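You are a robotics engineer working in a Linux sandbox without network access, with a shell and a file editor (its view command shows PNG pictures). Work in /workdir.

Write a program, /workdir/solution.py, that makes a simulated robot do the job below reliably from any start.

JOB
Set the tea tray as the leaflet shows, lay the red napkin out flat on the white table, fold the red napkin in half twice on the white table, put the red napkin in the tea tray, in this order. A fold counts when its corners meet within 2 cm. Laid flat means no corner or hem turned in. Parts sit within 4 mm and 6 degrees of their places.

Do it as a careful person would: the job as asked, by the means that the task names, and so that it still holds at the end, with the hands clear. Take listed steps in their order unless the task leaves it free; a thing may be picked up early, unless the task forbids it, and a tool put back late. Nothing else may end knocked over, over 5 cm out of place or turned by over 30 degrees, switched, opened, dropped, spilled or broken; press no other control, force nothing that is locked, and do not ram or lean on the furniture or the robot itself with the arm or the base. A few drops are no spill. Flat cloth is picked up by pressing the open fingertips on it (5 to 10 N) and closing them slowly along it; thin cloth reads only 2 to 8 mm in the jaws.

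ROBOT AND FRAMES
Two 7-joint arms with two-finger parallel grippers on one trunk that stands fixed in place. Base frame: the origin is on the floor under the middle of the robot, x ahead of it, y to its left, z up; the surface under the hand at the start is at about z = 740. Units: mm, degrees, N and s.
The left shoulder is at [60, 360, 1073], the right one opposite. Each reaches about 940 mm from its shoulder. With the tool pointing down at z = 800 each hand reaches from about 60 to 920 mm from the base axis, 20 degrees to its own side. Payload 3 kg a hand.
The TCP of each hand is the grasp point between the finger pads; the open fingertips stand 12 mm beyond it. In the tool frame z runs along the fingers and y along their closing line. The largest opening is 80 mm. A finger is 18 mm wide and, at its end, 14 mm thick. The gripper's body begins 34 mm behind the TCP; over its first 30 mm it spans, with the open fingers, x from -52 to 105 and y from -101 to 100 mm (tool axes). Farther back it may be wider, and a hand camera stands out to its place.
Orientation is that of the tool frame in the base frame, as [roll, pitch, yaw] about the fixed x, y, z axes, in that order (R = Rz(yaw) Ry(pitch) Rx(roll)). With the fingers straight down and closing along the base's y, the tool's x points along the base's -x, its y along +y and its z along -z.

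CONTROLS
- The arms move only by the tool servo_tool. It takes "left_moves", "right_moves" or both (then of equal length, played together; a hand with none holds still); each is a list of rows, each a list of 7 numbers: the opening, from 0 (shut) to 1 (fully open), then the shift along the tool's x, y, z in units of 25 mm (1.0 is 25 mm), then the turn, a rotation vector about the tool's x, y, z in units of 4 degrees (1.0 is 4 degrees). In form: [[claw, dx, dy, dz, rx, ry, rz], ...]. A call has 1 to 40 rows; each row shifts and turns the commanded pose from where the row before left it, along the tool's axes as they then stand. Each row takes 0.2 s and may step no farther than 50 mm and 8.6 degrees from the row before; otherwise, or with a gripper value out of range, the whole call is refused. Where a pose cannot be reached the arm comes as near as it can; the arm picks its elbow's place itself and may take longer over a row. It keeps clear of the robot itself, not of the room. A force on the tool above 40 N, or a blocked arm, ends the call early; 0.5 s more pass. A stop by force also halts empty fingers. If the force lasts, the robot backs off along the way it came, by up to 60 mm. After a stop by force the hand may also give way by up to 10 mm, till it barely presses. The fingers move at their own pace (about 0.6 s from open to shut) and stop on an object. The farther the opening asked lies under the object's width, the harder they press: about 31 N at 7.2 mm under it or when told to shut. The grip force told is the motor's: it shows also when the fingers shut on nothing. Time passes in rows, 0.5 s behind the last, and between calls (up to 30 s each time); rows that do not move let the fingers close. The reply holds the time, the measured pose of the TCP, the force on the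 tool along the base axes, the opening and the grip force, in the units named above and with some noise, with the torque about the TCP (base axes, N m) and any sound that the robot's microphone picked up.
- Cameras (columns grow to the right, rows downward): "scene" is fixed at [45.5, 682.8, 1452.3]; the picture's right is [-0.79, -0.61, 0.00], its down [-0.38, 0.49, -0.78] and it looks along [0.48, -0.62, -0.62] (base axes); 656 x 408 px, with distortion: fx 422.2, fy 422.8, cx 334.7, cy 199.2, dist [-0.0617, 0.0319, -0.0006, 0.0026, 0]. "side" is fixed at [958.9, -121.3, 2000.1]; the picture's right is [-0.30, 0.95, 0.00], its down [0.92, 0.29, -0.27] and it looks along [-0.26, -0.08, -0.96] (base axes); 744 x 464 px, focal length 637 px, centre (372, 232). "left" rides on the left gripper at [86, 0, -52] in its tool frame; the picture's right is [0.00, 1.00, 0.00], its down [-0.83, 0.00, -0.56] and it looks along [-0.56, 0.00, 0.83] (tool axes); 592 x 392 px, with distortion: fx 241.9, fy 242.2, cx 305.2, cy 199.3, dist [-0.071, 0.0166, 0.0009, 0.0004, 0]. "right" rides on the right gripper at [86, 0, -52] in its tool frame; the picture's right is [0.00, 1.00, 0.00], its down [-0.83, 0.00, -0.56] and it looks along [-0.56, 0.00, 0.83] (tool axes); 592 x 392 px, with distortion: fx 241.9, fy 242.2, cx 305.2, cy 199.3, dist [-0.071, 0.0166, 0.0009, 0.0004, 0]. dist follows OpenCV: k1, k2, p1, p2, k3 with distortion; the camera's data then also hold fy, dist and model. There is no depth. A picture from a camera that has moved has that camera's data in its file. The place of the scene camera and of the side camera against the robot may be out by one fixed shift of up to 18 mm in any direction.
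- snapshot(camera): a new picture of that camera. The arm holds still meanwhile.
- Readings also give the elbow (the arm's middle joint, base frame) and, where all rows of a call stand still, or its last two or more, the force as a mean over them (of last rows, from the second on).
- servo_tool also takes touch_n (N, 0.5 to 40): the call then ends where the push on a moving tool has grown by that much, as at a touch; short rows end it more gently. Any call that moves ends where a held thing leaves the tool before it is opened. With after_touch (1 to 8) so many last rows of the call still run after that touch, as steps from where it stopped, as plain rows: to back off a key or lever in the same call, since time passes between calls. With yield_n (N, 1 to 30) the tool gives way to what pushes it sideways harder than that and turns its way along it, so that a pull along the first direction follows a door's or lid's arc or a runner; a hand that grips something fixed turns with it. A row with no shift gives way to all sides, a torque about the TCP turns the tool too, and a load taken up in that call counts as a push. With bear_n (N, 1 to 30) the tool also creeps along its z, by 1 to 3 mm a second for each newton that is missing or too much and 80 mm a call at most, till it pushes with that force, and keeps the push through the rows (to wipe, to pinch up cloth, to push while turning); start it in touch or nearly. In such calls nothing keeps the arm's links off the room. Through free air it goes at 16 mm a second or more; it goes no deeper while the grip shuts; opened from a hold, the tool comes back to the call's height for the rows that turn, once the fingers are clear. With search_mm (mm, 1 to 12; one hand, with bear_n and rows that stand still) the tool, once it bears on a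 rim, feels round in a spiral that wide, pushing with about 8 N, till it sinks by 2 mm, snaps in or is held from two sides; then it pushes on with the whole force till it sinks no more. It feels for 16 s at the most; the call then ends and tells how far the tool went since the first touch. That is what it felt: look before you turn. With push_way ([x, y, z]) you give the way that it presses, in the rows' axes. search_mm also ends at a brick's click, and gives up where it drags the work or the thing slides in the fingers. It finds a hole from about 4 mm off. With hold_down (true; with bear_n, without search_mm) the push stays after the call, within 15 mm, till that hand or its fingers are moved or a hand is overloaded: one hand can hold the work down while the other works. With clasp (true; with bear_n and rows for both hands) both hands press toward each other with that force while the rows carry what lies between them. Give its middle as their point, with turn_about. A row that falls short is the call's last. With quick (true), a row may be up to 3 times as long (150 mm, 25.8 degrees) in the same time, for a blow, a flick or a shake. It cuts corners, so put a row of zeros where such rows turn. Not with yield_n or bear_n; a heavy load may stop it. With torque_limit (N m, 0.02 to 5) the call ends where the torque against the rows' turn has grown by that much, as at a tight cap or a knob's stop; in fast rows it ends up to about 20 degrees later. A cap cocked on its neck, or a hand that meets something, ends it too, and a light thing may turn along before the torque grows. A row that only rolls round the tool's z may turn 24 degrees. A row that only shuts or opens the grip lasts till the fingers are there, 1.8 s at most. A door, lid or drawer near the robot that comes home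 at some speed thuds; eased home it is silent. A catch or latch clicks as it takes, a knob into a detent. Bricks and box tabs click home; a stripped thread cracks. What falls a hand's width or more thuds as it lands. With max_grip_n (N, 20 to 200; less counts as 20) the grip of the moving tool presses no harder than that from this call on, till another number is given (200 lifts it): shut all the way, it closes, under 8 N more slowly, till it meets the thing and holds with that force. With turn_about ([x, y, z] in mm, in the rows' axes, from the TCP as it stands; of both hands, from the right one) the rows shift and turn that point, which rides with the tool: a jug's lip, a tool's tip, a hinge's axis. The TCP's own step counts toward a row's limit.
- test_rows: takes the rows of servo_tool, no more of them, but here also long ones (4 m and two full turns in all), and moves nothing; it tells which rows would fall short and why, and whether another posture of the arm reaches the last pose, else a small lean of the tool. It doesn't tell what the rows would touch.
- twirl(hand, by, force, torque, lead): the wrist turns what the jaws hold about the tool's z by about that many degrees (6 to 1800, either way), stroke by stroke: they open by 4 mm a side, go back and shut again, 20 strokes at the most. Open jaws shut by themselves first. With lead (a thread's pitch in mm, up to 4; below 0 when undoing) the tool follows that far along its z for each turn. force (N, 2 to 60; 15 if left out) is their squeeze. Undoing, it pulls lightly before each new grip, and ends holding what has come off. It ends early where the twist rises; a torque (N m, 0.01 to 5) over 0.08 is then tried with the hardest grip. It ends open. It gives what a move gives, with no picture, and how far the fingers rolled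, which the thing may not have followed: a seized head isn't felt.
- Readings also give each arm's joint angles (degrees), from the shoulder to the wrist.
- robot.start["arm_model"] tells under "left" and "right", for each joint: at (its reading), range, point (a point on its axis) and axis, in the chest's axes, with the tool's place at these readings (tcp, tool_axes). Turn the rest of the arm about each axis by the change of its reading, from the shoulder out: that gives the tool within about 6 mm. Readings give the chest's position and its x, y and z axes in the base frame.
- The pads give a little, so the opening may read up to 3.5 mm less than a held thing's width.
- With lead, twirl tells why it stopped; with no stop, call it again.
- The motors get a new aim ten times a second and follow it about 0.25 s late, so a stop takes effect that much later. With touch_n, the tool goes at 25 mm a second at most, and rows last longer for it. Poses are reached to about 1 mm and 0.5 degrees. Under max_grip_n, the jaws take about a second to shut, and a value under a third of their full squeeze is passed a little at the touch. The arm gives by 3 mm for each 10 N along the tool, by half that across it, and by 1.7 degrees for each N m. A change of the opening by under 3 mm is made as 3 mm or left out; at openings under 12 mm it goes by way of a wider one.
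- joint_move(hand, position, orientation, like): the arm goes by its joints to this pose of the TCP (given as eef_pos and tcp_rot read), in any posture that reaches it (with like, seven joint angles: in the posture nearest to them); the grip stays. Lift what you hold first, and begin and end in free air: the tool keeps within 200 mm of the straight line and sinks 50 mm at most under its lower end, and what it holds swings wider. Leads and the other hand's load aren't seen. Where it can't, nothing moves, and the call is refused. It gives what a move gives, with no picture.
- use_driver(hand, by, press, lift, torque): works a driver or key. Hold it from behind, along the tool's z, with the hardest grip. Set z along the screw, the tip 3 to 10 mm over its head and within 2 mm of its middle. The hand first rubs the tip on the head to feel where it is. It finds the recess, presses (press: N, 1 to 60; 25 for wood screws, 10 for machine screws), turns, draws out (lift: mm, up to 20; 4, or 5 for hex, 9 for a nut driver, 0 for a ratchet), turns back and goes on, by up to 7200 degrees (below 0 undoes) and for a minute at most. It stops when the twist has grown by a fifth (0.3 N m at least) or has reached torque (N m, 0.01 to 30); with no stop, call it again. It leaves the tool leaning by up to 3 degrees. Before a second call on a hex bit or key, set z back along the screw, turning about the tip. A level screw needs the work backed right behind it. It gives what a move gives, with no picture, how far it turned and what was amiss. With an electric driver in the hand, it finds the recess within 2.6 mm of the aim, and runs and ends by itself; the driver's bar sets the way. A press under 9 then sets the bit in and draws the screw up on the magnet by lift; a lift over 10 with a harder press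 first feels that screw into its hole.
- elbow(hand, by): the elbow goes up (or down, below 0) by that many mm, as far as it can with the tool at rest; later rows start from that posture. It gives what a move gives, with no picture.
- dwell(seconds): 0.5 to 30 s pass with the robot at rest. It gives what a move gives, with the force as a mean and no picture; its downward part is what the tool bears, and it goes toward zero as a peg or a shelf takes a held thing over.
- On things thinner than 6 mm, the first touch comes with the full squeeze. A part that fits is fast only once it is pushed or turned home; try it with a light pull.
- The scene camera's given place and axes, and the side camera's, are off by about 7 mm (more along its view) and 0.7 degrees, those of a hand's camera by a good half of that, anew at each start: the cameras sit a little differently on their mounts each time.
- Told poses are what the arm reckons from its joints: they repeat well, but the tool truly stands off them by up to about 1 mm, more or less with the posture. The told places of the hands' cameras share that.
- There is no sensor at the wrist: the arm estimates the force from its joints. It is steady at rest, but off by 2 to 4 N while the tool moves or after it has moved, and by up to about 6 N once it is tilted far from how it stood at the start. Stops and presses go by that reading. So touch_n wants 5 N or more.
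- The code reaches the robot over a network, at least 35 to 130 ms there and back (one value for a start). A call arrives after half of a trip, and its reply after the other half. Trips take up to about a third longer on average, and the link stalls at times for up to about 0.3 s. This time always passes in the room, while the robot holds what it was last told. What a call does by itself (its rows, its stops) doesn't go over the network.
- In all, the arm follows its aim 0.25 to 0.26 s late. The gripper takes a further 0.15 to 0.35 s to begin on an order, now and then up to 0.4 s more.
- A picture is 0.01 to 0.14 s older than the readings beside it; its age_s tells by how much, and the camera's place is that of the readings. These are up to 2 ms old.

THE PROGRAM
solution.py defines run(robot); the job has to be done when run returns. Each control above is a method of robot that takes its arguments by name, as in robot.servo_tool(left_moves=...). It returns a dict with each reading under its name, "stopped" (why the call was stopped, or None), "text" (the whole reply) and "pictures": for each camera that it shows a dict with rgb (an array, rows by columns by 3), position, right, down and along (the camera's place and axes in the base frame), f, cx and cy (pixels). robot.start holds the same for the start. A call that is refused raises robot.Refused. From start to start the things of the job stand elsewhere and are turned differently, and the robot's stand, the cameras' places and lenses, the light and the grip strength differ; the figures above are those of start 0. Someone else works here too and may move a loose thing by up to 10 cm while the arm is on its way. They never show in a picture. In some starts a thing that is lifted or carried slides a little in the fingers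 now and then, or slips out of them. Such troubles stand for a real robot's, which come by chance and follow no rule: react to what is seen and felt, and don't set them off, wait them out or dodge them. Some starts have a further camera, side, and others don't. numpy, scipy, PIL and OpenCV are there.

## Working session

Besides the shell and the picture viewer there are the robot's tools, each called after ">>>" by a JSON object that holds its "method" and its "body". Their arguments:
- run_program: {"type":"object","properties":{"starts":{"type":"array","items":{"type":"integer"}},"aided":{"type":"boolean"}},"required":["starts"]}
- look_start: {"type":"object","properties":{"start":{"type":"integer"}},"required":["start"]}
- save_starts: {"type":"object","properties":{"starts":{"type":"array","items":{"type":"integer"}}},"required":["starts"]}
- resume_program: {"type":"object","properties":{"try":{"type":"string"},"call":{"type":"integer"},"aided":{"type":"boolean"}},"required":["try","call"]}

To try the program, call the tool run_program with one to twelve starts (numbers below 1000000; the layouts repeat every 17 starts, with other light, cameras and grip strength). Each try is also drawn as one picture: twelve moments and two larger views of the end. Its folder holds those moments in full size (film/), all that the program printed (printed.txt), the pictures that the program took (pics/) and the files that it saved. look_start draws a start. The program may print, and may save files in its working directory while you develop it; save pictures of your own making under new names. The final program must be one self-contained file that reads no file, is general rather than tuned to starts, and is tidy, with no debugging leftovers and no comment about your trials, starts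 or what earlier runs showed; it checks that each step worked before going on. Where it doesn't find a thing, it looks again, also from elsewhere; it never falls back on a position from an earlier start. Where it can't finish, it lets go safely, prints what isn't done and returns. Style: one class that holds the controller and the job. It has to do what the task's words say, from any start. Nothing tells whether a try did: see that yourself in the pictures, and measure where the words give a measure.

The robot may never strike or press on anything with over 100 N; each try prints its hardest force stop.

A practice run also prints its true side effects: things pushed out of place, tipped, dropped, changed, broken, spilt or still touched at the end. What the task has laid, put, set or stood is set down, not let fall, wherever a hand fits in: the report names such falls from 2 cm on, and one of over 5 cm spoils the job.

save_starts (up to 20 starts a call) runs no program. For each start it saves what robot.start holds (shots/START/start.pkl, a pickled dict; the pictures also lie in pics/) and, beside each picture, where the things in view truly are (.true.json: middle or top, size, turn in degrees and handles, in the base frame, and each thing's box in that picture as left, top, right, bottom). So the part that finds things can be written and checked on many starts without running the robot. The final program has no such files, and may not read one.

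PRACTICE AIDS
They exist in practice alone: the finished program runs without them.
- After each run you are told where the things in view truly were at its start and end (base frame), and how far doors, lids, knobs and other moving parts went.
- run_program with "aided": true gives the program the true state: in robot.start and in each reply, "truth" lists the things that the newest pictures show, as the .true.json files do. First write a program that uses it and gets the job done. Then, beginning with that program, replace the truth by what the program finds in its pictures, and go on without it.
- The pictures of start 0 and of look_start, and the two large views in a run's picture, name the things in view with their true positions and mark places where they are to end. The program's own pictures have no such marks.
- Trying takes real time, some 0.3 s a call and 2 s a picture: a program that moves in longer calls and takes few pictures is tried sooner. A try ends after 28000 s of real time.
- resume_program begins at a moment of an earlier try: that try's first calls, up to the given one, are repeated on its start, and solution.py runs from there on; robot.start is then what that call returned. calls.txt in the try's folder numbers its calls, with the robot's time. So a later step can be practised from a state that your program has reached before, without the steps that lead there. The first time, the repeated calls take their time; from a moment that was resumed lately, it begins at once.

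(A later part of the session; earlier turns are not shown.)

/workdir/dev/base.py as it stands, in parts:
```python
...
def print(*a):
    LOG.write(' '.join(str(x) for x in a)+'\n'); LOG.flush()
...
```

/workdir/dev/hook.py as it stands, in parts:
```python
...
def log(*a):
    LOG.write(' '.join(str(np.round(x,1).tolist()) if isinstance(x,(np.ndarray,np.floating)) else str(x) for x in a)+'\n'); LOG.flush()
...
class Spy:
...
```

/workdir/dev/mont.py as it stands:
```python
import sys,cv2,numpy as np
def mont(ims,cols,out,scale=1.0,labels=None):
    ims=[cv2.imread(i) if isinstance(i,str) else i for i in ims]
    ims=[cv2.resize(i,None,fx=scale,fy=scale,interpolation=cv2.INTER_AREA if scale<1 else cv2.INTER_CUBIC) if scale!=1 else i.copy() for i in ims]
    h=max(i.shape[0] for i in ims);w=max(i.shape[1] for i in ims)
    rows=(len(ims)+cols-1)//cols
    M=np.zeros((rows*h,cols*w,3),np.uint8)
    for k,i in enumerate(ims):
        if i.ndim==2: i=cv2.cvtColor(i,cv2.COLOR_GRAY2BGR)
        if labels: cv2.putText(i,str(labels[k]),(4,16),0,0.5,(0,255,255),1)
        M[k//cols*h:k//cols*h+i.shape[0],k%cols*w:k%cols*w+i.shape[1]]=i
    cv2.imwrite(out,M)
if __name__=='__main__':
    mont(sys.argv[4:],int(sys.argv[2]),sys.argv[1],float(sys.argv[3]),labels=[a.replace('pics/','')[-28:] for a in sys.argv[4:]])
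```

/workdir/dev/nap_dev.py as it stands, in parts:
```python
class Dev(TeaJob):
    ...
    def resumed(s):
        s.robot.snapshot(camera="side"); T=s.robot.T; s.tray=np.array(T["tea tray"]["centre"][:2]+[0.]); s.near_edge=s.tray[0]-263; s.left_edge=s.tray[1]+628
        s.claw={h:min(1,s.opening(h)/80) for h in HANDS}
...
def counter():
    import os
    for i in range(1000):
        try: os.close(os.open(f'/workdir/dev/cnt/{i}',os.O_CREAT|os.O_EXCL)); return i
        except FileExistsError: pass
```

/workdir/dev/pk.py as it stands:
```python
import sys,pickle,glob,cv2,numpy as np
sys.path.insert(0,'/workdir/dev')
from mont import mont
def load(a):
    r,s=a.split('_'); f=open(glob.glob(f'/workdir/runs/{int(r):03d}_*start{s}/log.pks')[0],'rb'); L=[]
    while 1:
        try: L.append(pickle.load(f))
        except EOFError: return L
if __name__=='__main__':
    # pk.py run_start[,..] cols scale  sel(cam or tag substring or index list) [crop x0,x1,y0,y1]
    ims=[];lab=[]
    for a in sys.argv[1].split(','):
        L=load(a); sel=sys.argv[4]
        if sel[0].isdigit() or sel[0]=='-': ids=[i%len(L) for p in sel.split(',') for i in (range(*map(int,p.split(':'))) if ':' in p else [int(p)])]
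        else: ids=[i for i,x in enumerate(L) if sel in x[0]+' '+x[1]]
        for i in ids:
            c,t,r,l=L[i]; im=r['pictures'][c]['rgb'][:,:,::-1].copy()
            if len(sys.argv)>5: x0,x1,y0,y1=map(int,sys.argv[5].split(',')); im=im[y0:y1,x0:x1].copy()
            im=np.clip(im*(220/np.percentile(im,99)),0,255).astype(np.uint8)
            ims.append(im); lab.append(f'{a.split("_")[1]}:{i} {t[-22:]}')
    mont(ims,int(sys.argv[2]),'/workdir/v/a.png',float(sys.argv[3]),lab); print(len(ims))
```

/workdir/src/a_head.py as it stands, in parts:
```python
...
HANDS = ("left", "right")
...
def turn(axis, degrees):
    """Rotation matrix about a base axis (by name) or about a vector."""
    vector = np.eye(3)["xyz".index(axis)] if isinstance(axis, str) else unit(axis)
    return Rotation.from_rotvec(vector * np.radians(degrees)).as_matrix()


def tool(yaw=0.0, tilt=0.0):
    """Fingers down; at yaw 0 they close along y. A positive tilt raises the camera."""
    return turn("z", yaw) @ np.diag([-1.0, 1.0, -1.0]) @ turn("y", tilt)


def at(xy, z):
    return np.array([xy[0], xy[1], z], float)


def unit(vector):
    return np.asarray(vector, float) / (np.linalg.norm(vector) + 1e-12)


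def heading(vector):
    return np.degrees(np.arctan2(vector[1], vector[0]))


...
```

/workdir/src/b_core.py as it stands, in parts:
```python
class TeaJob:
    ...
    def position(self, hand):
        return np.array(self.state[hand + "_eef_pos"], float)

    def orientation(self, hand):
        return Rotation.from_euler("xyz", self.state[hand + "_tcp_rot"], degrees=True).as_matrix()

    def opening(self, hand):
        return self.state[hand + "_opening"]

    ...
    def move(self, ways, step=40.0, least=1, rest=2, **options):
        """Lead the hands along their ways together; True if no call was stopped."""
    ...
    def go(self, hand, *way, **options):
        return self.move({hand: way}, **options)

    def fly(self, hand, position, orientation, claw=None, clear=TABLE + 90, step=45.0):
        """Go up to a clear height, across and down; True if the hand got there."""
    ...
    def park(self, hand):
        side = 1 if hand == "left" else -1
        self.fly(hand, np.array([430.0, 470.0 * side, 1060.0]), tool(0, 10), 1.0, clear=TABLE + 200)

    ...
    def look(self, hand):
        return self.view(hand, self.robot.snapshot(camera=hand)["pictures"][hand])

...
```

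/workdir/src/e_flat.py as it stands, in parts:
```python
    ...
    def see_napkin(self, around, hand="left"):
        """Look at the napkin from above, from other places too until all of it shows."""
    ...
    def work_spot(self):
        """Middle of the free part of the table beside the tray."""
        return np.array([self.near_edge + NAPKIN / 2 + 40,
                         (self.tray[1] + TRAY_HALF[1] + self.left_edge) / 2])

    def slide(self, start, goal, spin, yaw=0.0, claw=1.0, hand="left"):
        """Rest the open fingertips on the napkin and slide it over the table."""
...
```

View /workdir/v/a.png

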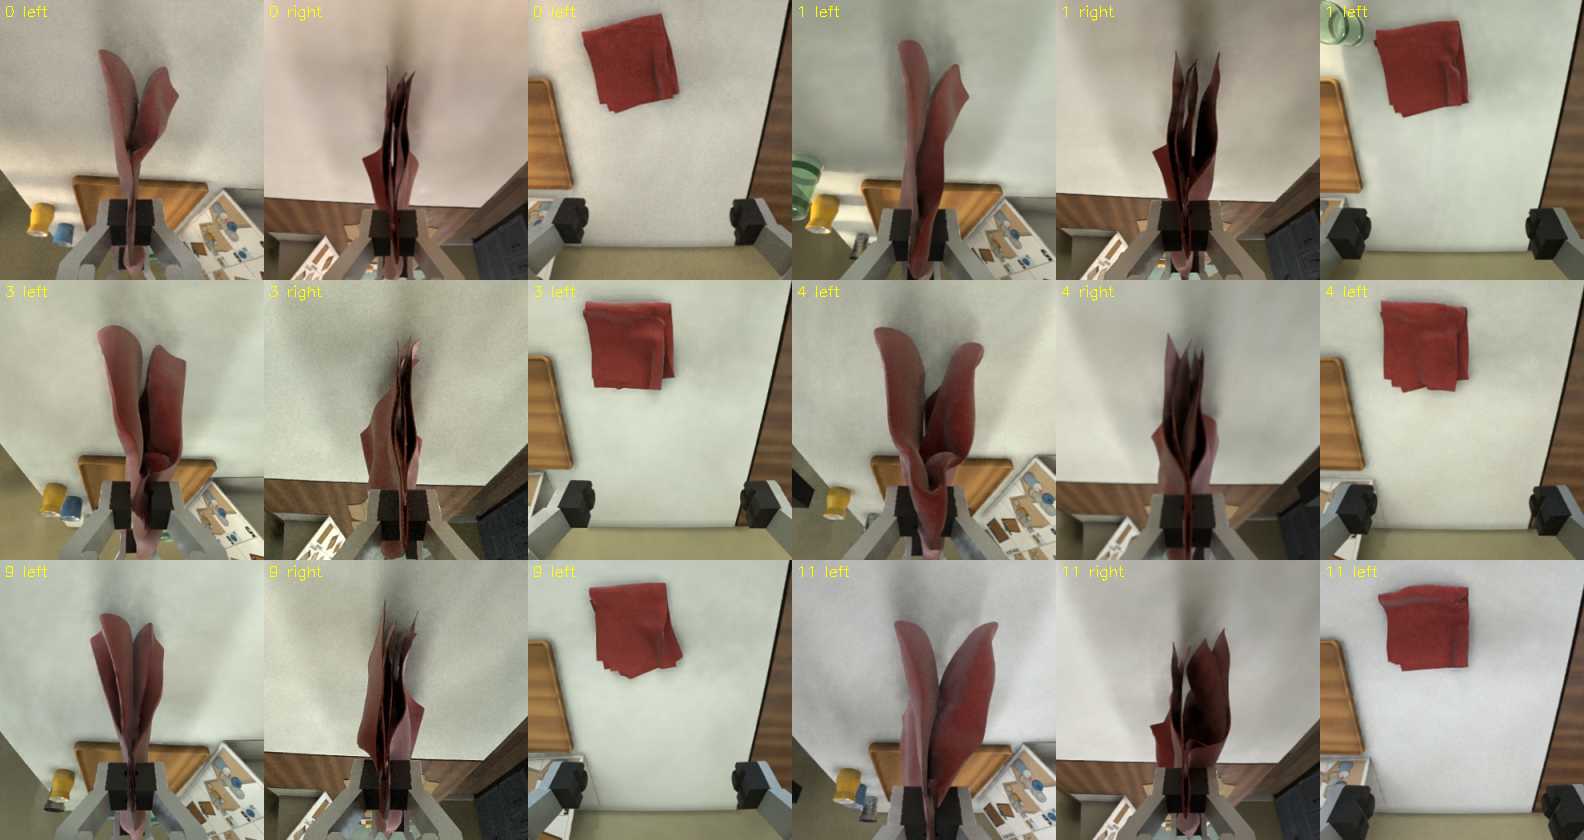

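```bash
cd /workdir; python3 - <<'EOF'
import re,ast,numpy as np
for s in range(12):
    L=open(f'runs/022_start{s}/log.txt').read().split('VAR')[0]
    l=[x for x in L.split('\n') if x.startswith('NAP')]
    C=np.array(ast.literal_eval(re.search(r'\[\[.*\]\]',l[-1]).group(0)),float)
    d=lambda a,b:round(np.linalg.norm(C[a,:2]-C[b,:2]))
    print(s,len(l),[d(0,1),d(1,2),d(2,3),d(3,0)],[d(0,2),d(1,3)],C[:,2],np.sign(C[0,:2]-C[:,:2].mean(0)),re.search('yaw.*area ....',l[-1]).group(0),l[-1][-22:])
EOF
tail -12 runs/022_start7/log.txt | cut -c1-170; python3 dev/pk.py 22_7,22_10 4 .7 -5,-3,-1
```

```text
0 11 [309, 308, 305, 310] [437, 434] [ 1.  1. 13.  1.] [ 1. -1.] yaw 0.0 size [308. 312.] gap 9 area 0.95 ] open 0.98 top 753.0 
1 11 [305, 309, 306, 304] [435, 432] [ 1.  1. 14.  1.] [ 1. -1.] yaw -3.0 size [318. 318.] gap 9 area 1.00 ] open 0.96 top 754.0 
2 11 [309, 311, 307, 307] [440, 433] [ 1.  1. 10.  1.] [ 1. -1.] yaw -2.5 size [315. 318.] gap 10 area 0.99 ] open 0.97 top 750.0 
3 12 [310, 314, 312, 306] [444, 434] [1. 1. 1. 1.] [ 1. -1.] yaw -3.0 size [312. 315.] gap 10 area 0.96 ] open 0.97 top 747.0 
4 11 [307, 311, 309, 303] [436, 433] [ 1.  1. 14.  1.] [ 1. -1.] yaw -1.0 size [315. 317.] gap 9 area 0.99 ] open 0.97 top 754.0 
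5 15 [306, 315, 315, 306] [444, 434] [1. 1. 1. 1.] [ 1. -1.] yaw 0.5 size [318. 317.] gap 11 area 0.99 ] open 0.98 top 746.0 
6 10 [309, 313, 307, 309] [441, 434] [1. 1. 1. 1.] [ 1. -1.] yaw 0.0 size [312. 314.] gap 10 area 0.96 ] open 0.98 top 746.0 
7 10 [307, 313, 310, 308] [441, 434] [1. 1. 8. 1.] [ 1. -1.] yaw -3.5 size [314. 315.] gap 10 area 0.97 ] open 0.97 top 748.0 
8 11 [308, 310, 303, 306] [435, 433] [ 1.  1. 19.  1.] [ 1. -1.] yaw -2.5 size [311. 315.] gap 10 area 0.96 ] open 0.97 top 759.0 
9 10 [309, 311, 310, 302] [438, 433] [1. 1. 4. 1.] [ 1. -1.] yaw -0.5 size [312. 313.] gap 12 area 0.96 ] open 0.97 top 746.0 
10 11 [309, 308, 309, 307] [439, 434] [ 1.  1. 11.  1.] [ 1. -1.] yaw -1.5 size [318. 317.] gap 10 area 0.98 ] open 0.98 top 751.0 
11 10 [308, 307, 304, 306] [431, 435] [ 2.  1. 23.  1.] [ 1. -1.] yaw -0.5 size [325. 325.] gap 9 area 1.05 ] open 0.97 top 763.0 
  #65 [142] midfold right n=7 [309.5, 160.2, 811.3] [-180.0, 0.0, -94.1] F [0.7, -0.6, 0.6] open 32.2 
  #66 [146] park right n=20 [430.6, -467.6, 1058.0] [-179.9, -10.1, -179.7] F [-0.5, 7.5, -1.2] open 79.9 
  #67 [147] see_napkin/see_napkin left n=15 [323.5, 429.1, 792.9] [180.0, 0.2, 85.7] F [-1.4, -1.1, -1.5] open 31.9 
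  #68 snap left 14 see_napkin/see_napkin
  #69 [149] see_napkin/see_napkin left n=15 [323.5, 429.4, 792.7] [180.0, 0.2, 85.7] F [-1.4, -1.1, -1.5] open 79.9 
  #70 snap left 15 see_napkin/see_napkin
  #71 [150] see_napkin/see_napkin left n=15 [323.5, 429.4, 792.7] [180.0, 0.2, 85.7] F [-1.5, -1.1, -1.5] open 79.9 
  #72 snap left 16 see_napkin/see_napkin
  #73 [150] see_napkin/see_napkin left n=15 [323.5, 429.4, 792.7] [180.0, 0.2, 85.7] F [-1.3, -1.1, -1.5] open 79.9 
  #74 snap left 17 see_napkin/see_napkin
  #75 [151] see_napkin/see_napkin left n=15 [323.5, 429.4, 792.7] [180.0, 0.2, 85.7] F [-1.4, -1.0, -1.5] open 79.9 
  #76 snap left 18 see_napkin/see_napkin
6
```

```bash
cd /workdir; python3 dev/pk.py 17_12,18_12,19_12,20_12,21_12 5 1.9 4 225,385,190,392; cp v/a.png v/b.png; python3 dev/pk.py 17_12,18_12,19_12,20_12,21_12 5 1.9 6 225,385,190,392; python3 -c "
import cv2,numpy as np
cv2.imwrite('/workdir/v/a.png',np.vstack([cv2.imread('/workdir/v/b.png'),cv2.imread('/workdir/v/a.png')]))"
```

```text
5
5
```

View /workdir/v/a.png

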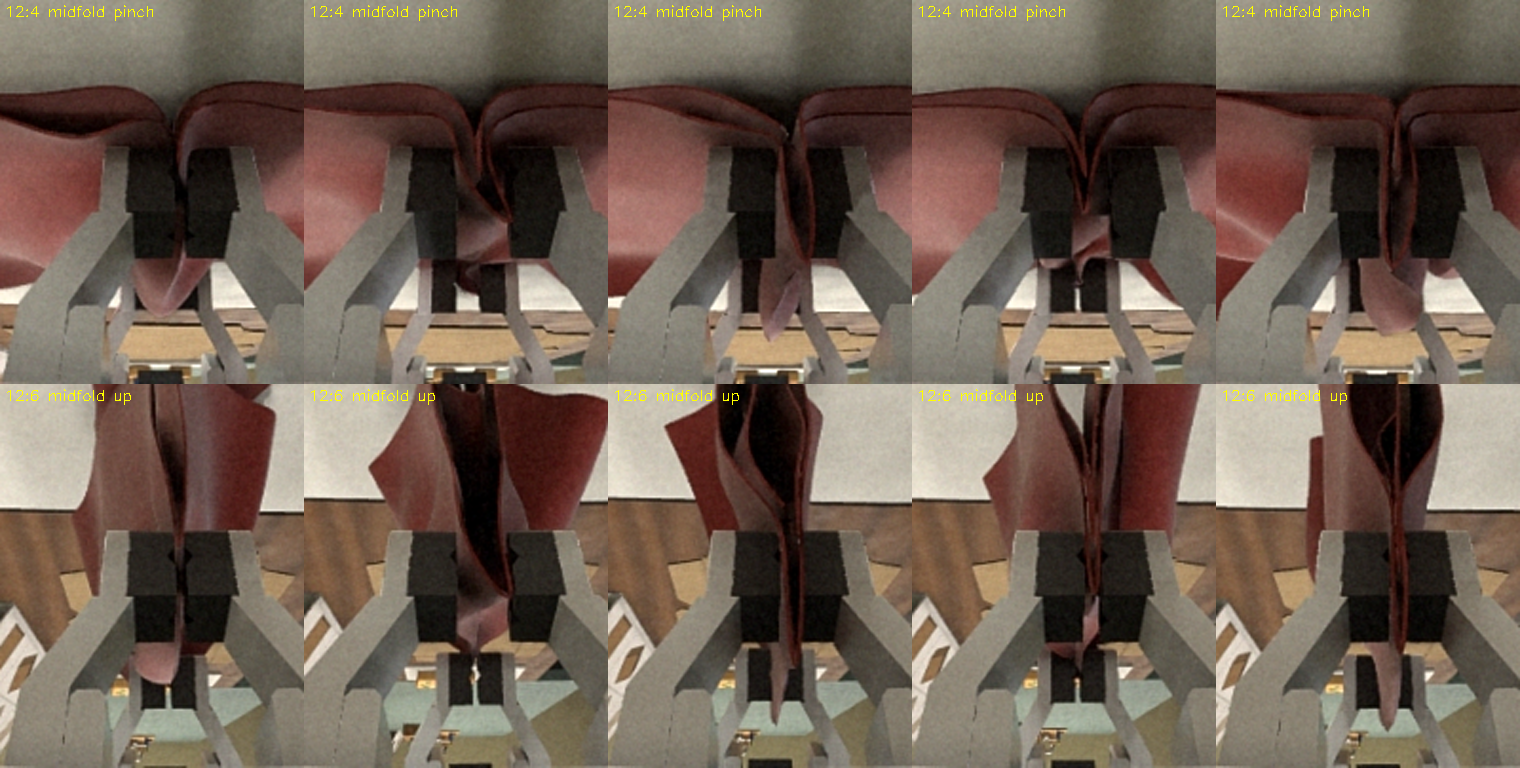

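```bash
cd /workdir; cat dev/e9.py | cut -c1-220; ls runs | tr '\n' ' ' | cut -c1-900; for d in runs/009_* runs/010_*; do echo $d; sed -n '/VAR/,$p' $d/log.txt | grep -E "^(VAR|ERR|PINCH)" | cut -c1-100; done 2>/dev/null | head -50
```

```text
class X(Dev):
    def both(s,pts,Q,claw=None,**kw): return s.move({h:[(p[h],Q[h],claw) for p in pts] for h in Q},**kw)
    def fold(s,A,B,Q,inset,H,end,zend,lean,pull=0,ids=None,w=40):
        u=unit(sum(B[h]-A[h] for h in A)); g={h:A[h]+u*inset for h in A}
        s.both([{h:at(g[h],900) for h in A}],Q,w/80); s.both([{h:at(g[h],772) for h in A}],Q); s.both([{h:at(g[h],757) for h in A}],Q,rest=0)
        s.move({h:[(None,None,None),(None,None,0)] for h in A},least=[5,4],rest=2,bear_n=7)
        log('PINCH',[s.opening(h) for h in A]); C0=s.now('pinched')
        z0=753
        if pull:
            s.both([{h:at(g[h],785) for h in A},{h:at(g[h]-u*pull,790) for h in A}],Q,step=15); g={h:g[h]-u*pull for h in A}; z0=790
            C=s.now('pulled'); B={h:B[h]+C[ids[h]]-C0[ids[h]] for h in A}
        e={h:B[h]-u*end for h in A}; ax=[-u[1],u[0],0]
        ts=np.linspace(0,1,13)[1:]
        ways={h:[(at(g[h]+(e[h]-g[h])*(1-np.cos(np.pi*t))/2,z0*(1-t)+(753+zend)*t+(H-(z0-753)/2)*np.sin(np.pi*t)),turn(ax,lean*t)@Q[h],0) for t in ts] for h in A}
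        s.move({h:w[:7] for h,w in ways.items()},step=20); s.robot.tag=' mid'; [s.look(h) for h in A]; s.truth('mid')
        s.move({h:w[7:] for h,w in ways.items()},step=20); s.robot.tag=' end'; [s.look(h) for h in A]; s.truth('end'); s.robot.tag=''
        log('HOLD',[s.opening(h) for h in A])
        s.move({h:[(None,None,.3),(None,None,None),(at(e[h]+u*20,830),None,None)] for h in A},least=[1,2,4],rest=0)
def run(robot):
    s=X(Spy(robot)); s.setup(); L=s.L
    s.WIDE=.6
    H,end,zend,lean,g2={6:(120,40,8,0,'mid'),2:(90,40,8,0,'corner'),4:(120,30,15,20,-12),8:(140,40,20,0,-15),12:(100,30,15,20,'corner'),16:(120,40,8,0,-15)}[L]
    n=s.lay_flat(s.see_napkin(s.work_spot())); C=s.truth('flat'); log('VAR',H,end,zend,lean,g2)
    v=unit(C[2]-C[3]); yaw=heading(v)-90
    s.fold({'left':C[2]-v*16,'right':C[3]+v*16},{'left':C[1]-v*16,'right':C[0]+v*16},{'left':tool(yaw-90),'right':tool(yaw+90)},32,H,end,zend,lean,60,{'left':1,'right':0})
    s.park('right'); n=s.see_napkin(s.work_spot()); C=s.truth('fold1'); log('ERR1',C[3]-C[0],C[2]-C[1])
    if g2 not in('mid','corner'):
        s.slide(n['centre'],s.work_spot(),-90-n['yaw'],yaw=0,claw=.8); n=s.see_napkin(s.work_spot()); K=n['corners']; v=unit(K[1]-K[0]); yaw=heading(v)-90
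        s.fold({'left':K[1]-v*20,'right':K[0]+v*16},{'left':K[2]-v*20,'right':K[3]+v*16},{'left':tool(yaw-90,g2),'right':tool(yaw+90,g2)},32,H,end,zend,lean)
        s.park('right')
    else:
        K=n['corners']; d=20 if g2=='corner' else 60; u=axes(n['yaw'])[0]
        s.fold({'left':K[2]-u*d},{'left':K[3]-u*d},{'left':tool(n['yaw'])},32,H,end,zend,lean)
    n=s.see_napkin(s.work_spot()); C=s.truth('fold2'); log('ERR2',C-C.mean(0),np.linalg.norm(C[:,None]-C,axis=2).max())
002_start6 003_start8 004_start2 004_start4 004_start8 005_start10 005_start12 005_start15 005_start16 005_start2 005_start4 005_start5 005_start6 005_start8 006_start17 006_start18 006_start19 006_start20 006_start24 006_start26 006_start28 006_start31 007_start10 007_start12 007_start15 007_start16 007_start2 007_start4 007_start5 007_start6 007_start8 008_start12 008_start16 008_start2 008_start4 008_start6 008_start8 009_start16 010_start12 010_start16 010_start2 010_start4 010_start6 010_start8 011_start12 012_start12 013_start12 014_start12 015_start12 016_start12 017_start12 018_start12 019_start12 020_start12 021_start12 022_start0 022_start1 022_start10 022_start11 022_start2 022_start3 022_start4 022_start5 022_start6 022_start7 022_start8 022_start9 
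runs/009_start16
runs/010_start12
VAR 100 30 15 20 corner
PINCH [2.0, 2.4]
ERR1 [-17.0, 2.0] [-10.0, 6.0]
PINCH [3.1]
ERR2 [[-10.2, -80.5], [33.8, 171.5], [-9.2, -19.5], [-14.2, -71.5]] 255.8
runs/010_start16
runs/010_start2
VAR 90 40 8 0 corner
PINCH [2.4, 2.3]
ERR1 [-35.0, 5.0] [-28.0, 3.0]
PINCH [2.2]
ERR2 [[17.2, -92.5], [13.2, 204.5], [-21.8, -30.5], [-8.8, -81.5]] 297.0
runs/010_start4
VAR 120 30 15 20 -12
PINCH [2.0, 2.4]
ERR1 [-24.0, 1.0] [10.0, 0.0]
PINCH [3.6, 3.1]
ERR2 [[-45.0, 37.8], [37.0, -10.2], [22.0, -32.2], [-14.0, 4.8]] 96.9
runs/010_start6
VAR 120 40 8 0 mid
PINCH [2.2, 2.2]
ERR1 [-14.0, 4.0] [-34.0, -3.0]
PINCH [2.0]
ERR2 [[6.2, -59.0], [31.2, 100.0], [-32.8, 14.0], [-4.8, -55.0]] 161.0
runs/010_start8
VAR 140 40 20 0 -15
PINCH [2.4, 2.1]
ERR1 [-6.0, 5.0] [-23.0, 1.0]
PINCH [2.1, 2.4]
ERR2 [[-64.8, 98.8], [39.2, -48.2], [34.2, -15.2], [-8.8, -35.2]] 180.1
```

```bash
cd /workdir; python3 - <<'EOF'
import json,glob
for i in range(17):
    T=json.load(open(glob.glob(f'/workdir/shots/{i}/pics/*side*.true.json')[0]))
    T=T if isinstance(T,list) else T.get('things',T)
    print(i,[x.get('centre') or x.get('top') for x in T if x['name']=='tea tray'][-1][:2],end='; ')
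EOF
cat > dev/e14.py <<'EOF'
def run(robot):
    s=Dev(Spy(robot)); R=robot
    for X,Y in((262,105),(262,200),(312,-95),(312,50),(362,-45),(440,55)):
        for p in(15,30,45,60):
            out=[]
            for h,dy,yaw in(('right',0,90),('left',120,-90)):
                Q=turn('y',-(90-p))@tool(yaw,-10); P=np.array([X-15,Y+dy,742.])
                way=[(np.array([470,Y+dy,1000.]),tool(yaw,-10),None),(P+[40,0,120],Q,None),(P,Q,None)]
                rows=s.rows(h,way,[12,14,6])
                t=R.test_rows(**{h+'_moves':rows})['text']
                out.append(h[0]+': '+t[:150].replace('\n',' '))
            log(X,Y,p,' | '.join(out))
EOF
cat src/a_head.py src/b_core.py src/e_flat.py dev/hook.py dev/nap_dev.py dev/e14.py > solution.py
```

```text
0 [725.0, -160.0]; 1 [725.0, -260.0]; 2 [675.0, -310.0]; 3 [725.0, -260.0]; 4 [575.0, -310.0]; 5 [675.0, -260.0]; 6 [625.0, -210.0]; 7 [525.0, -110.0]; 8 [625.0, -210.0]; 9 [725.0, -310.0]; 10 [675.0, -210.0]; 11 [675.0, -160.0]; 12 [625.0, -260.0]; 13 [725.0, -260.0]; 14 [675.0, -160.0]; 15 [625.0, -210.0]; 16 [625.0, -210.0]; 
```

>>> {"method": "run_program", "body": {"starts": [0], "aided": true}}

```text
start 0: the program ran to its end; ended at 5 s after 48 calls; force stops 0; side effects: none; picture: runs/023_start0/film.png
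truly, at the start (base frame, mm): tea glass middle [531.0, 30.0, 784.0], turned -82.0 degrees; tea infuser middle [610.0, -426.0, 776.0], turned -148.0 degrees; sugar pot middle [525.0, -297.0, 768.0], turned -134.0 degrees; sugar pot lid middle [522.0, -53.0, 756.0], turned 75.0 degrees; milk jug middle [496.0, -150.0, 774.0], turned 91.0 degrees; red napkin middle [694.0, 279.0, 744.0], its own corners [[735.0, 251.0, 741.0], [798.0, 460.0, 741.0], [662.0, 246.0, 741.0], [583.0, 105.0, 741.0]], 70% lying open; white table top [775.0, -67.0, 740.0], turned 90.0 degrees; tea tray top [725.0, -112.0, 747.0], turned -90.0 degrees; tea tray middle [725.0, -160.0, 750.0], turned -90.0 degrees
truly, at the end (base frame, mm): tea glass middle [531.0, 30.0, 784.0], turned -82.0 degrees; tea infuser middle [610.0, -426.0, 776.0], turned -148.0 degrees; sugar pot middle [525.0, -297.0, 768.0], turned -134.0 degrees; sugar pot lid middle [522.0, -53.0, 756.0], turned 75.0 degrees; milk jug middle [496.0, -150.0, 774.0], turned 91.0 degrees; red napkin middle [694.0, 279.0, 744.0], its own corners [[735.0, 251.0, 741.0], [798.0, 460.0, 741.0], [662.0, 246.0, 741.0], [583.0, 105.0, 741.0]], 70% lying open; white table top [775.0, -67.0, 740.0], turned 90.0 degrees; tea tray top [725.0, -112.0, 747.0], turned -90.0 degrees; tea tray middle [725.0, -160.0, 750.0], turned -90.0 degrees
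```

```bash
cd /workdir; cut -c1-330 runs/023_start0/log.txt | head -30
```

```text
262 105 15 r: right hand would fall short: row 29, 30, 31, 32 (row 29: the arm would meet the robot's body; short by 21.0 mm and 0.0 degrees; no clear posture reach | l: left hand would fall short: row 22, 23, 24, 25, 26, 27, 28, 29, 30, 31, 32 (row 22: joint 4 at its end (1 is at the shoulder); short by 13.0 mm and 4.
262 105 30 r: right hand would fall short: row 30, 31, 32 (row 30: the arm would meet the robot's body; short by 21.0 mm and 0.0 degrees; no clear posture reaches t | l: left hand would fall short: row 23, 24, 25, 26, 27, 28, 29, 30, 31, 32 (row 23: joint 4 at its end (1 is at the shoulder); short by 5.0 mm and 1.0 deg
262 105 45 r: right hand would fall short: row 30, 31, 32 (row 30: the arm would meet the robot's body; short by 4.0 mm and 0.0 degrees; no clear posture reaches th | l: left hand would fall short: row 23, 24, 25, 26, 27, 28, 29, 30, 31, 32 (row 23: the arm would meet the robot's body; short by 4.0 mm and 1.0 degrees; 
262 105 60 r: right hand would fall short: row 32 (row 32: the arm would meet the robot's body; short by 21.0 mm and 0.0 degrees; no clear posture reaches the last  | l: left hand would fall short: row 22, 23, 24, 25, 26 (row 22: joint 4 at its end (1 is at the shoulder); short by 17.0 mm and 2.0 degrees; no clear post
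262 200 15 r: right hand would fall short: row 11, 12, 29, 30, 31, 32 (row 11: the arm would meet the other arm; short by 22.0 mm and 4.0 degrees; no clear posture  | l: left hand would fall short: row 20, 21, 22, 23, 24, 25, 26, 27, 28, 29, 30, 31, 32 (row 20: joint 4, 7 at its end (1 is at the shoulder); short by 3.0
262 200 30 r: right hand would fall short: row 11, 12, 30, 31, 32 (row 11: the arm would meet the other arm; short by 22.0 mm and 4.0 degrees; no clear posture reac | l: left hand would fall short: row 19, 20, 21, 22, 23, 24, 25, 26, 27, 28, 29, 30 (row 19: joint 4 at its end (1 is at the shoulder); short by 18.0 mm an
262 200 45 r: right hand would fall short: row 11, 12, 31, 32 (row 11: the arm would meet the other arm; short by 22.0 mm and 4.0 degrees; no clear posture reaches  | l: left hand would fall short: row 19, 20, 21, 22, 23, 24, 25, 26, 27, 28, 29, 30, 31, 32 (row 19: joint 4 at its end (1 is at the shoulder); short by 6.
262 200 60 r: right hand would fall short: row 11, 12, 32 (row 11: the arm would meet the other arm; short by 22.0 mm and 4.0 degrees; no clear posture reaches the  | l: left hand would fall short: row 20, 21, 22, 23, 24, 25, 26, 27, 28, 29, 30, 31, 32 (row 20: joint 4 at its end (1 is at the shoulder); short by 6.0 mm
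312 -95 15 r: right hand would fall short: row 31, 32 (row 31: the arm would meet the robot's body; short by 5.0 mm and 0.0 degrees; no clear posture reaches the la | l: left hand would fall short: row 31, 32 (row 31: the arm would meet the robot's body; short by 5.0 mm and 0.0 degrees; no clear posture reaches the las
312 -95 30 r: right hand would fall short: row 31, 32 (row 31: the arm would meet the robot's body; short by 17.0 mm and 0.0 degrees; no clear posture reaches the l | l: left hand would fall short: row 31, 32 (row 31: the arm would meet the robot's body; short by 17.0 mm and 0.0 degrees; no clear posture reaches the la
312 -95 45 r: right hand would fall short: row 32 (row 32: the arm would meet the robot's body; short by 12.0 mm and 0.0 degrees; no clear posture reaches the last  | l: left hand would fall short: row 32 (row 32: the arm would meet the robot's body; short by 12.0 mm and 0.0 degrees; no clear posture reaches the last p
312 -95 60 r: every row is in reach | l: every row is in reach
312 50 15 r: right hand would fall short: row 31, 32 (row 31: the arm would meet the robot's body; short by 7.0 mm and 0.0 degrees; no clear posture reaches the la | l: left hand would fall short: row 25, 26, 28, 29, 30, 31, 32 (row 25: joint 4 at its end (1 is at the shoulder); short by 12.0 mm and 5.0 degrees; no cl
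312 50 30 r: right hand would fall short: row 31, 32 (row 31: the arm would meet the robot's body; short by 17.0 mm and 0.0 degrees; no clear posture reaches the l | l: left hand would fall short: row 31, 32 (row 31: the arm would meet the robot's body; short by 17.0 mm and 0.0 degrees; no clear posture reaches the la
312 50 45 r: right hand would fall short: row 32 (row 32: the arm would meet the robot's body; short by 12.0 mm and 0.0 degrees; no clear posture reaches the last  | l: left hand would fall short: row 32 (row 32: the arm would meet the robot's body; short by 11.0 mm and 0.0 degrees; no clear posture reaches the last p
312 50 60 r: every row is in reach | l: every row is in reach
362 -45 15 r: every row is in reach | l: every row is in reach
362 -45 30 r: every row is in reach | l: every row is in reach
362 -45 45 r: every row is in reach | l: every row is in reach
362 -45 60 r: every row is in reach | l: every row is in reach
440 55 15 r: every row is in reach | l: every row is in reach
440 55 30 r: every row is in reach | l: every row is in reach
440 55 45 r: every row is in reach | l: every row is in reach
440 55 60 r: every row is in reach | l: every row is in reach
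```

```bash
cd /workdir; cat > dev/e15.py <<'EOF'
class X(Dev):
    def tips(s):
        s.robot.snapshot(camera="side"); C=np.array(s.robot.T['red napkin']['own_corners']); return C[[0,3]]-[s.near_edge,0,740]
    def scoop(s,tau,a,D,push,tag):
        c=s.tips()
        if abs(c[:,0].mean()+a)>5 or c[:,2].max()>6:
            n=s.see_napkin(s.work_spot()); st=n['centre']; s.slide(st,st+[-a-c[:,0].mean(),0],-n['yaw'],yaw=0,claw=.8); s.park('left'); c=s.tips()
        tip=c.mean(0); y=tip[1]+14; t=np.radians(tau); e=np.array([-np.sin(t),0,np.cos(t)]); nn=np.array([np.cos(t),0,np.sin(t)])
        Q=turn('y',-tau)@tool(90,-10); O=np.array([s.near_edge,y,740.]); L=np.hypot(tip[0],tip[2])
        def pose(F,w): return (O+F+e*12+nn*w/2,Q,w/80)
        w0=min(80,(D-tip[2]+9)/np.sin(t)); T0=np.array([tip[0],0,tip[2]]); F0=T0-D*e; F0[0]=min(F0[0],-4)
        s.fly('right',pose(F0+[-25,0,60],w0)[0],Q,w0/80,clear=880)
        s.go('right',pose(F0+[-22,0,-2],w0),pose(F0+[-5,0,-2],w0),step=12); s.robot.tag=f' {tag}a'; s.look('right')
        th0=np.degrees(np.arctan2(tip[2],-tip[0])); way=[]
        for f in np.linspace(0,1,8):
            th=np.radians(th0+(90-tau-th0)*f); F=np.array([-L*np.cos(th),0,L*np.sin(th)])-D*e+[push*min(1,.5+f),0,0]
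            if F[2]<3: F[0]=min(F[0],-3)
            way.append(pose(F,w0))
        s.go('right',*way,step=5); s.robot.tag=f' {tag}b'; s.look('right'); c1=s.tips()
        ws=np.linspace(w0,0,int(w0/5)+1); way=[(pose(F,ws[max(0,i-2)])[0],Q,ws[min(i,len(ws)-1)]/80) for i in range(1,len(ws)+2)]
        s.go('right',*way,step=5,rest=3); s.robot.tag=f' {tag}c'; s.look('right'); o=s.opening('right'); P=s.position('right')
        s.go('right',(P+[15,0,50],None,None),step=12); s.robot.tag=f' {tag}d'; s.look('right'); c2=s.tips()-(s.position('right')-[s.near_edge,0,740])
        log('SCOOP',tag,(tau,a,D,push),'tips',c[:,[0,2]].round(),'risen',c1[:,[0,2]].round(),'open',o,s.opening('right'),'in tool',(c2@Q).round())
        s.go('right',(P-[4,0,0],None,None),(None,None,.5),(None,None,None),(P+[-45,0,30],None,None),(P+[-45,0,120],None,None),step=15)
def run(robot):
    s=X(Spy(robot)); s.resumed()
    for i,v in enumerate([(45,22,15,2),(30,22,15,3),(20,20,14,4),(15,18,11,5)]): s.scoop(*v,f'S{i}')
EOF
cat src/a_head.py src/b_core.py src/e_flat.py dev/hook.py dev/nap_dev.py dev/e15.py > solution.py
```

```text
(no output)
```

>>> {"method": "resume_program", "body": {"try": "011_start12", "call": 70, "aided": true}}

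```text
start 12: the program ran to its end; ended at 216 s after 61 calls; force stops 4, the hardest at 56 N; side effects: white table is still touched; red napkin is still touched; picture: runs/024_start12/film.png
truly, at the start (base frame, mm): tea glass middle [501.0, -24.0, 784.0], turned 87.0 degrees; tea infuser middle [470.0, -502.0, 776.0], turned -30.0 degrees; sugar pot middle [420.0, -335.0, 768.0], turned 45.0 degrees; sugar pot lid middle [414.0, -101.0, 756.0], turned 109.0 degrees; milk jug middle [423.0, -228.0, 774.0], turned 96.0 degrees; red napkin middle [651.0, 157.0, 744.0], its own corners [[678.0, 115.0, 741.0], [816.0, 285.0, 741.0], [609.0, 139.0, 741.0], [481.0, 39.0, 741.0]], 70% lying open; white table top [675.0, -167.0, 740.0], turned 90.0 degrees; tea tray top [625.0, -212.0, 747.0], turned -90.0 degrees; tea tray middle [625.0, -260.0, 750.0], turned -90.0 degrees; leaflet middle [874.0, -157.0, 873.0], turned -90.0 degrees
truly, at the end (base frame, mm): tea glass middle [711.0, -389.0, 791.0], turned 87.0 degrees; tea infuser middle [470.0, -502.0, 776.0], turned -30.0 degrees; sugar pot middle [420.0, -335.0, 768.0], turned 45.0 degrees; sugar pot lid middle [539.0, -388.0, 763.0], turned 106.0 degrees; milk jug middle [423.0, -228.0, 774.0], turned 96.0 degrees; red napkin middle [481.0, 133.0, 742.0], its own corners [[338.0, 66.0, 773.0], [630.0, 57.0, 742.0], [639.0, 62.0, 741.0], [344.0, 67.0, 759.0]], 50% lying open; white table top [675.0, -167.0, 740.0], turned 90.0 degrees; tea tray top [625.0, -212.0, 747.0], turned -90.0 degrees; pizza box lid flap middle [558.0, 490.0, 741.0], turned to 0.0 degrees (shut 90.0, open 0.0); pizza box right lid wing middle [440.0, 609.0, 741.0], turned to 0.0 degrees (shut 90.0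, open 0.0); pizza box lid middle [558.0, 613.0, 741.0], turned to 0.0 degrees (shut 90.0, open 0.0); pizza box left lid wing middle [675.0, 609.0, 741.0], turned to 0.0 degrees (shut 90.0, open 0.0); tea tray middle [625.0, -260.0, 750.0], turned -90.0 degrees; pizza box back wall middle [558.0, 740.0, 741.0], turned to -0.0 degrees (shut 90.0, open 0.0)
truly, parts that move: pizza box lid flap turns from 90 (shut) to 0 (open) degrees: 0 at the start, 0 to 0 on the way, 0 at the end; pizza box right lid wing turns from 90 (shut) to 0 (open) degrees: 0 at the start, 0 to 0 on the way, 0 at the end; pizza box lid turns from 90 (shut) to 0 (open) degrees: 0 at the start, 0 to 0 on the way, 0 at the end; pizza box left lid wing turns from 90 (shut) to 0 (open) degrees: 0 at the start, 0 to 0 on the way, 0 at the end; pizza box back wall turns from 90 (shut) to 0 (open) degrees: -0 at the start, -0 to -0 on the way, -0 at the end; pizza box right back ear turns from 90 (shut) to 0 (open) degrees: 0 at the start, 0 to 0 on the way, 0 at the end
```

```bash
cd /workdir; grep -E "SCOOP|STOP" runs/024_start12/log.txt | sed 's/, /,/g; s/\.0\b//g' | cut -c1-220; python3 dev/pk.py 24_12 4 0.95 'right scoop' 105,505,100,392
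```

```text
  #17 [168] scoop right n=12 [351.7,91.6,760.6] [-135.9,7.3,-83.2] F [-1.2,2.5,0.7] open 25.5 STOP stopped in row 3 (right hand): the force on the tool passed its limit at 43 N (the readings are from after the
SCOOP S0 (45,22,15,2) tips [[-26,2],[-20,1]] risen [[-23,12],[-19,8]] open 25.5 2 in tool [[8,0,-7],[8,0,0]]
  #30 [184] scoop right n=16 [365,88.2,763.7] [-151,8.2,-84.8] F [-3.6,1.4,0.8] open 39.4 STOP stopped in row 3 (right hand): the force on the tool passed its limit at 45 N (the readings are from after the
SCOOP S1 (30,22,15,3) tips [[-26,2],[-21,1]] risen [[-20,17],[-17,12]] open 39.4 2 in tool [[7,-1,-8],[6,0,0]]
  #43 [199] scoop right n=17 [372.3,85.3,756.7] [-161,8.9,-86.4] F [3,4.8,-1.6] open 59.5 STOP stopped in row 2 (right hand): the force on the tool passed its limit at 46 N (the readings are from after the
SCOOP S2 (20,20,14,4) tips [[-20,6],[-18,3]] risen [[-18,12],[-16,8]] open 59.5 2 in tool [[11,0,-9],[10,1,-3]]
  #58 [214] scoop right n=7 [359.7,76,751.6] [-165.1,8.8,-86.6] F [-4.4,1.9,-0.6] open 28.6 STOP stopped in row 3 (right hand): the force on the tool passed its limit at 56 N (the readings are from after the
SCOOP S3 (15,18,11,5) tips [[-17,4],[-15,1]] risen [[-16,4],[-15,1]] open 65.6 28.6 in tool [[10,15,-16],[11,13,-5]]
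16
```

View /workdir/v/a.png

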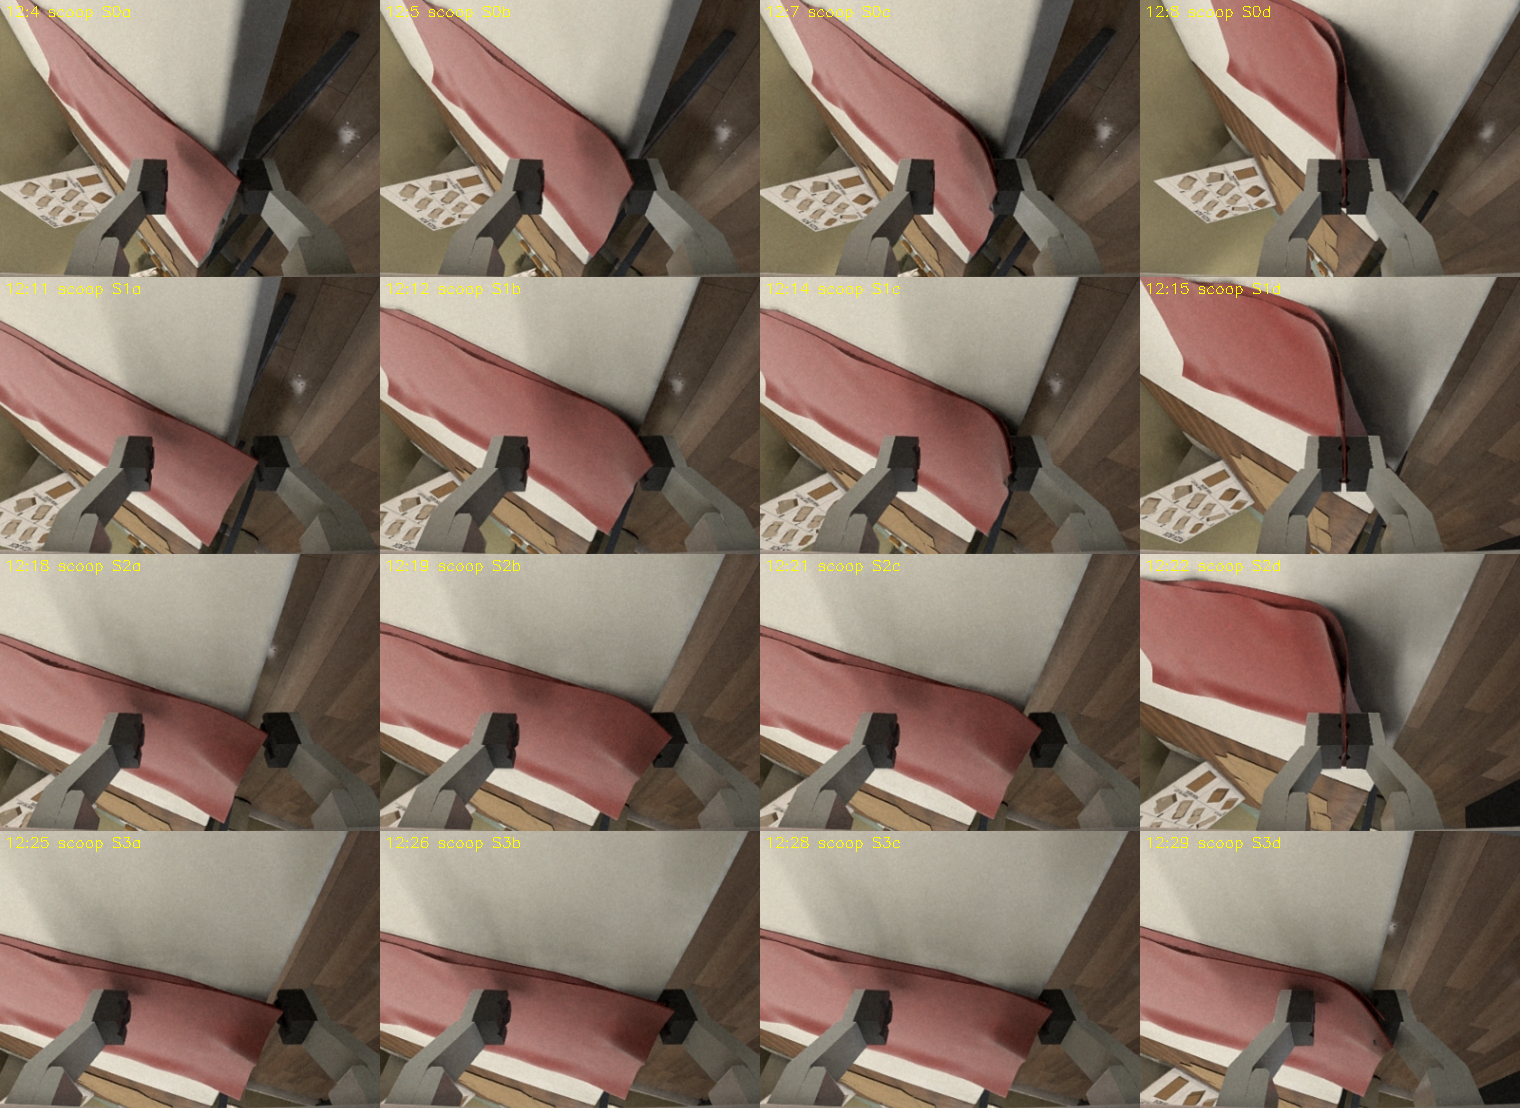

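```bash
cd /workdir; grep -E "scoop right|TEXT" runs/024_start12/log.txt | sed 's/, /,/g; s/\.0\b//g' | cut -c1-330 | sed -n '1,9p;22,34p'
```

```text
  #11 [161] scoop right n=18 [327.4,89.5,811.2] [-134.4,7.1,-82.7] F [1.2,2.7,1.1] open 32 
  #12 [164] scoop right n=10 [347.4,90,749] [-134.4,7.1,-82.7] F [-1.8,2.9,-0.2] open 32 
  #14 [167] scoop right n=11 [353.4,91.4,761] [-135.7,6.9,-82.7] F [-17.6,1.2,-15.2] open 35.4 
  #17 [168] scoop right n=12 [351.7,91.6,760.6] [-135.9,7.3,-83.2] F [-1.2,2.5,0.7] open 25.5 STOP stopped in row 3 (right hand): the force on the tool passed its limit at 43 N (the readings are from after the
  #19 [170] scoop right n=7 [367.1,91.3,810.4] [-135.7,7.3,-82.7] F [1.2,3.7,-2.5] open 2 
  #22 [175] scoop right n=18 [306.6,91.5,880.7] [-135.7,7.3,-82.7] F [1.2,3.8,-3.1] open 40.1 
  #24 [177] scoop right n=6 [334.8,88.8,810.1] [-149.3,8.5,-85.2] F [0.8,3.6,-0.6] open 45.2 
  #25 [180] scoop right n=10 [354.4,88.8,747.7] [-149.7,8.6,-84.9] F [-0.7,2.6,-0.8] open 45.2 
  #27 [183] scoop right n=11 [365,88.2,763.8] [-150.5,8.5,-84.9] F [-21.1,1.4,-16.3] open 49 
  #56 [213] scoop right n=22 [378.3,76.1,752.7] [-164.5,9.6,-87.2] F [-6.6,5.6,-3.3] open 65.6 
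  #58 [214] scoop right n=7 [359.7,76,751.6] [-165.1,8.8,-86.6] F [-4.4,1.9,-0.6] open 28.6 STOP stopped in row 3 (right hand): the force on the tool passed its limit at 56 N (the readings are from after the
  #61 [216] scoop right n=15 [360,75.5,750.7] [-164.6,8.7,-86.3] F [-27.8,1.2,3.6] open 27.5 
```

```bash
cd /workdir; cat > dev/e16.py <<'EOF'
class X(Dev):
    def cor(s,tag,hand=None):
        s.robot.snapshot(camera="side"); n=s.robot.T['red napkin']; C=np.array(n['own_corners'])
        L=C-[*C[1,:2],740] if not hand else (C-s.position(hand))@s.orientation(hand)
        log('C',tag,' '.join('(%d,%d,%d)'%tuple(np.round(c)) for c in L),'c1',C[1,:2],'top',n['top_z'],'max %.0f'%np.linalg.norm(C[:,None]-C,axis=2).max(),[s.opening(h) for h in HANDS]); return C
    def pose(s,h,F,tau,w):
        Q=turn('y',tau)@tool(90 if h=='right' else -90,-10); t=np.radians(tau)
        return (F+np.array([np.sin(t),0,np.cos(t)])*12.5+np.array([np.cos(t),0,-np.sin(t)])*w/2,Q,w/80)
    def scoop(s,tips,tau=-20,D=15,push=4):
        t=np.radians(tau); e=np.array([np.sin(t),0,np.cos(t)]); w0=76; F={}
        for h,p in tips.items():
            L=s.near_edge-p[0]; th=np.radians(np.linspace(0,55,7))
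            F[h]=[np.array([s.near_edge-L*np.cos(a)+push*min(1,.5+a),p[1],741+L*np.sin(a)])-D*e for a in th]
        s.move({h:[s.pose(h,F[h][0]+[0,0,130],tau,w0),s.pose(h,F[h][0]+[-20,0,40],tau,w0)] for h in F})
        s.move({h:[s.pose(h,F[h][0]+[-20,0,-1],tau,w0),s.pose(h,F[h][0]+[-9,0,-1],tau,w0)] for h in F},step=12,rest=0)
        s.move({h:[s.pose(h,f,tau,w0) for f in F[h]] for h in F},step=6,rest=1); s.robot.tag=' risen'; [s.look(h) for h in F]
        ws=np.linspace(w0,0,11)
        s.move({h:[s.pose(h,F[h][-1]+np.array([6,0,8])*i/12,tau,ws[max(0,i-2)])[:2]+(ws[min(i,10)]/80,) for i in range(1,13)] for h in F},step=6,rest=2)
        s.robot.tag=' shut'; [s.look(h) for h in F]; s.cor('shut','right')
        return {h:F[h][-1]+[6,0,8] for h in F}
    def flip(s,F,goal,H,tau1,short,zend):
        E={h:at(goal[h]-[short,0],740+zend) for h in F}; ts=np.linspace(0,1,15)[1:]
        way={h:[s.pose(h,F[h]+(E[h]-F[h])*(1-np.cos(np.pi*t))/2+[0,0,H*np.sin(np.pi*t)],-20+(tau1+20)*t,0) for t in ts] for h in F}
        s.move({h:w[:7] for h,w in way.items()},step=20); s.robot.tag=' mid'; [s.look(h) for h in F]; s.cor('mid','right')
        s.move({h:w[7:] for h,w in way.items()},step=20); s.robot.tag=' end'; [s.look(h) for h in F]; s.cor('end'); s.robot.tag=''
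        s.move({h:[(None,None,.2),(None,None,None),s.pose(h,E[h]+[0,0,10],tau1,56),s.pose(h,E[h]+[0,0,90],tau1,56)] for h in F},least=[1,3,4,3],rest=0)
def run(robot):
    s=X(Spy(robot)); s.resumed(); k=counter()
    C=s.cor('start'); n=s.see_napkin(s.work_spot()); st=n['centre']; u=C[1]-C[0]+C[2]-C[3]
    s.slide(st,st+[s.near_edge-30-C[[0,3],0].mean(),0],-heading(u),yaw=0,claw=.8); s.park('left'); C=s.cor('edge'); log('CALL',s.robot.n,C[0,0]-s.near_edge)
    a,b=C[[0,3],:2].mean(0),C[[1,2],:2].mean(0); u=unit(b-a); v=np.array([-u[1],u[0]])
    F=s.scoop({'right':a+v*16,'left':a+v*132})
    s.flip(F,{'right':b+v*16,'left':b+v*132},85,12,22,14); s.park('right'); s.see_napkin(s.work_spot()); s.cor('fold2')
EOF
cat src/a_head.py src/b_core.py src/e_flat.py dev/hook.py dev/nap_dev.py dev/e16.py > solution.py
```

```text
(no output)
```

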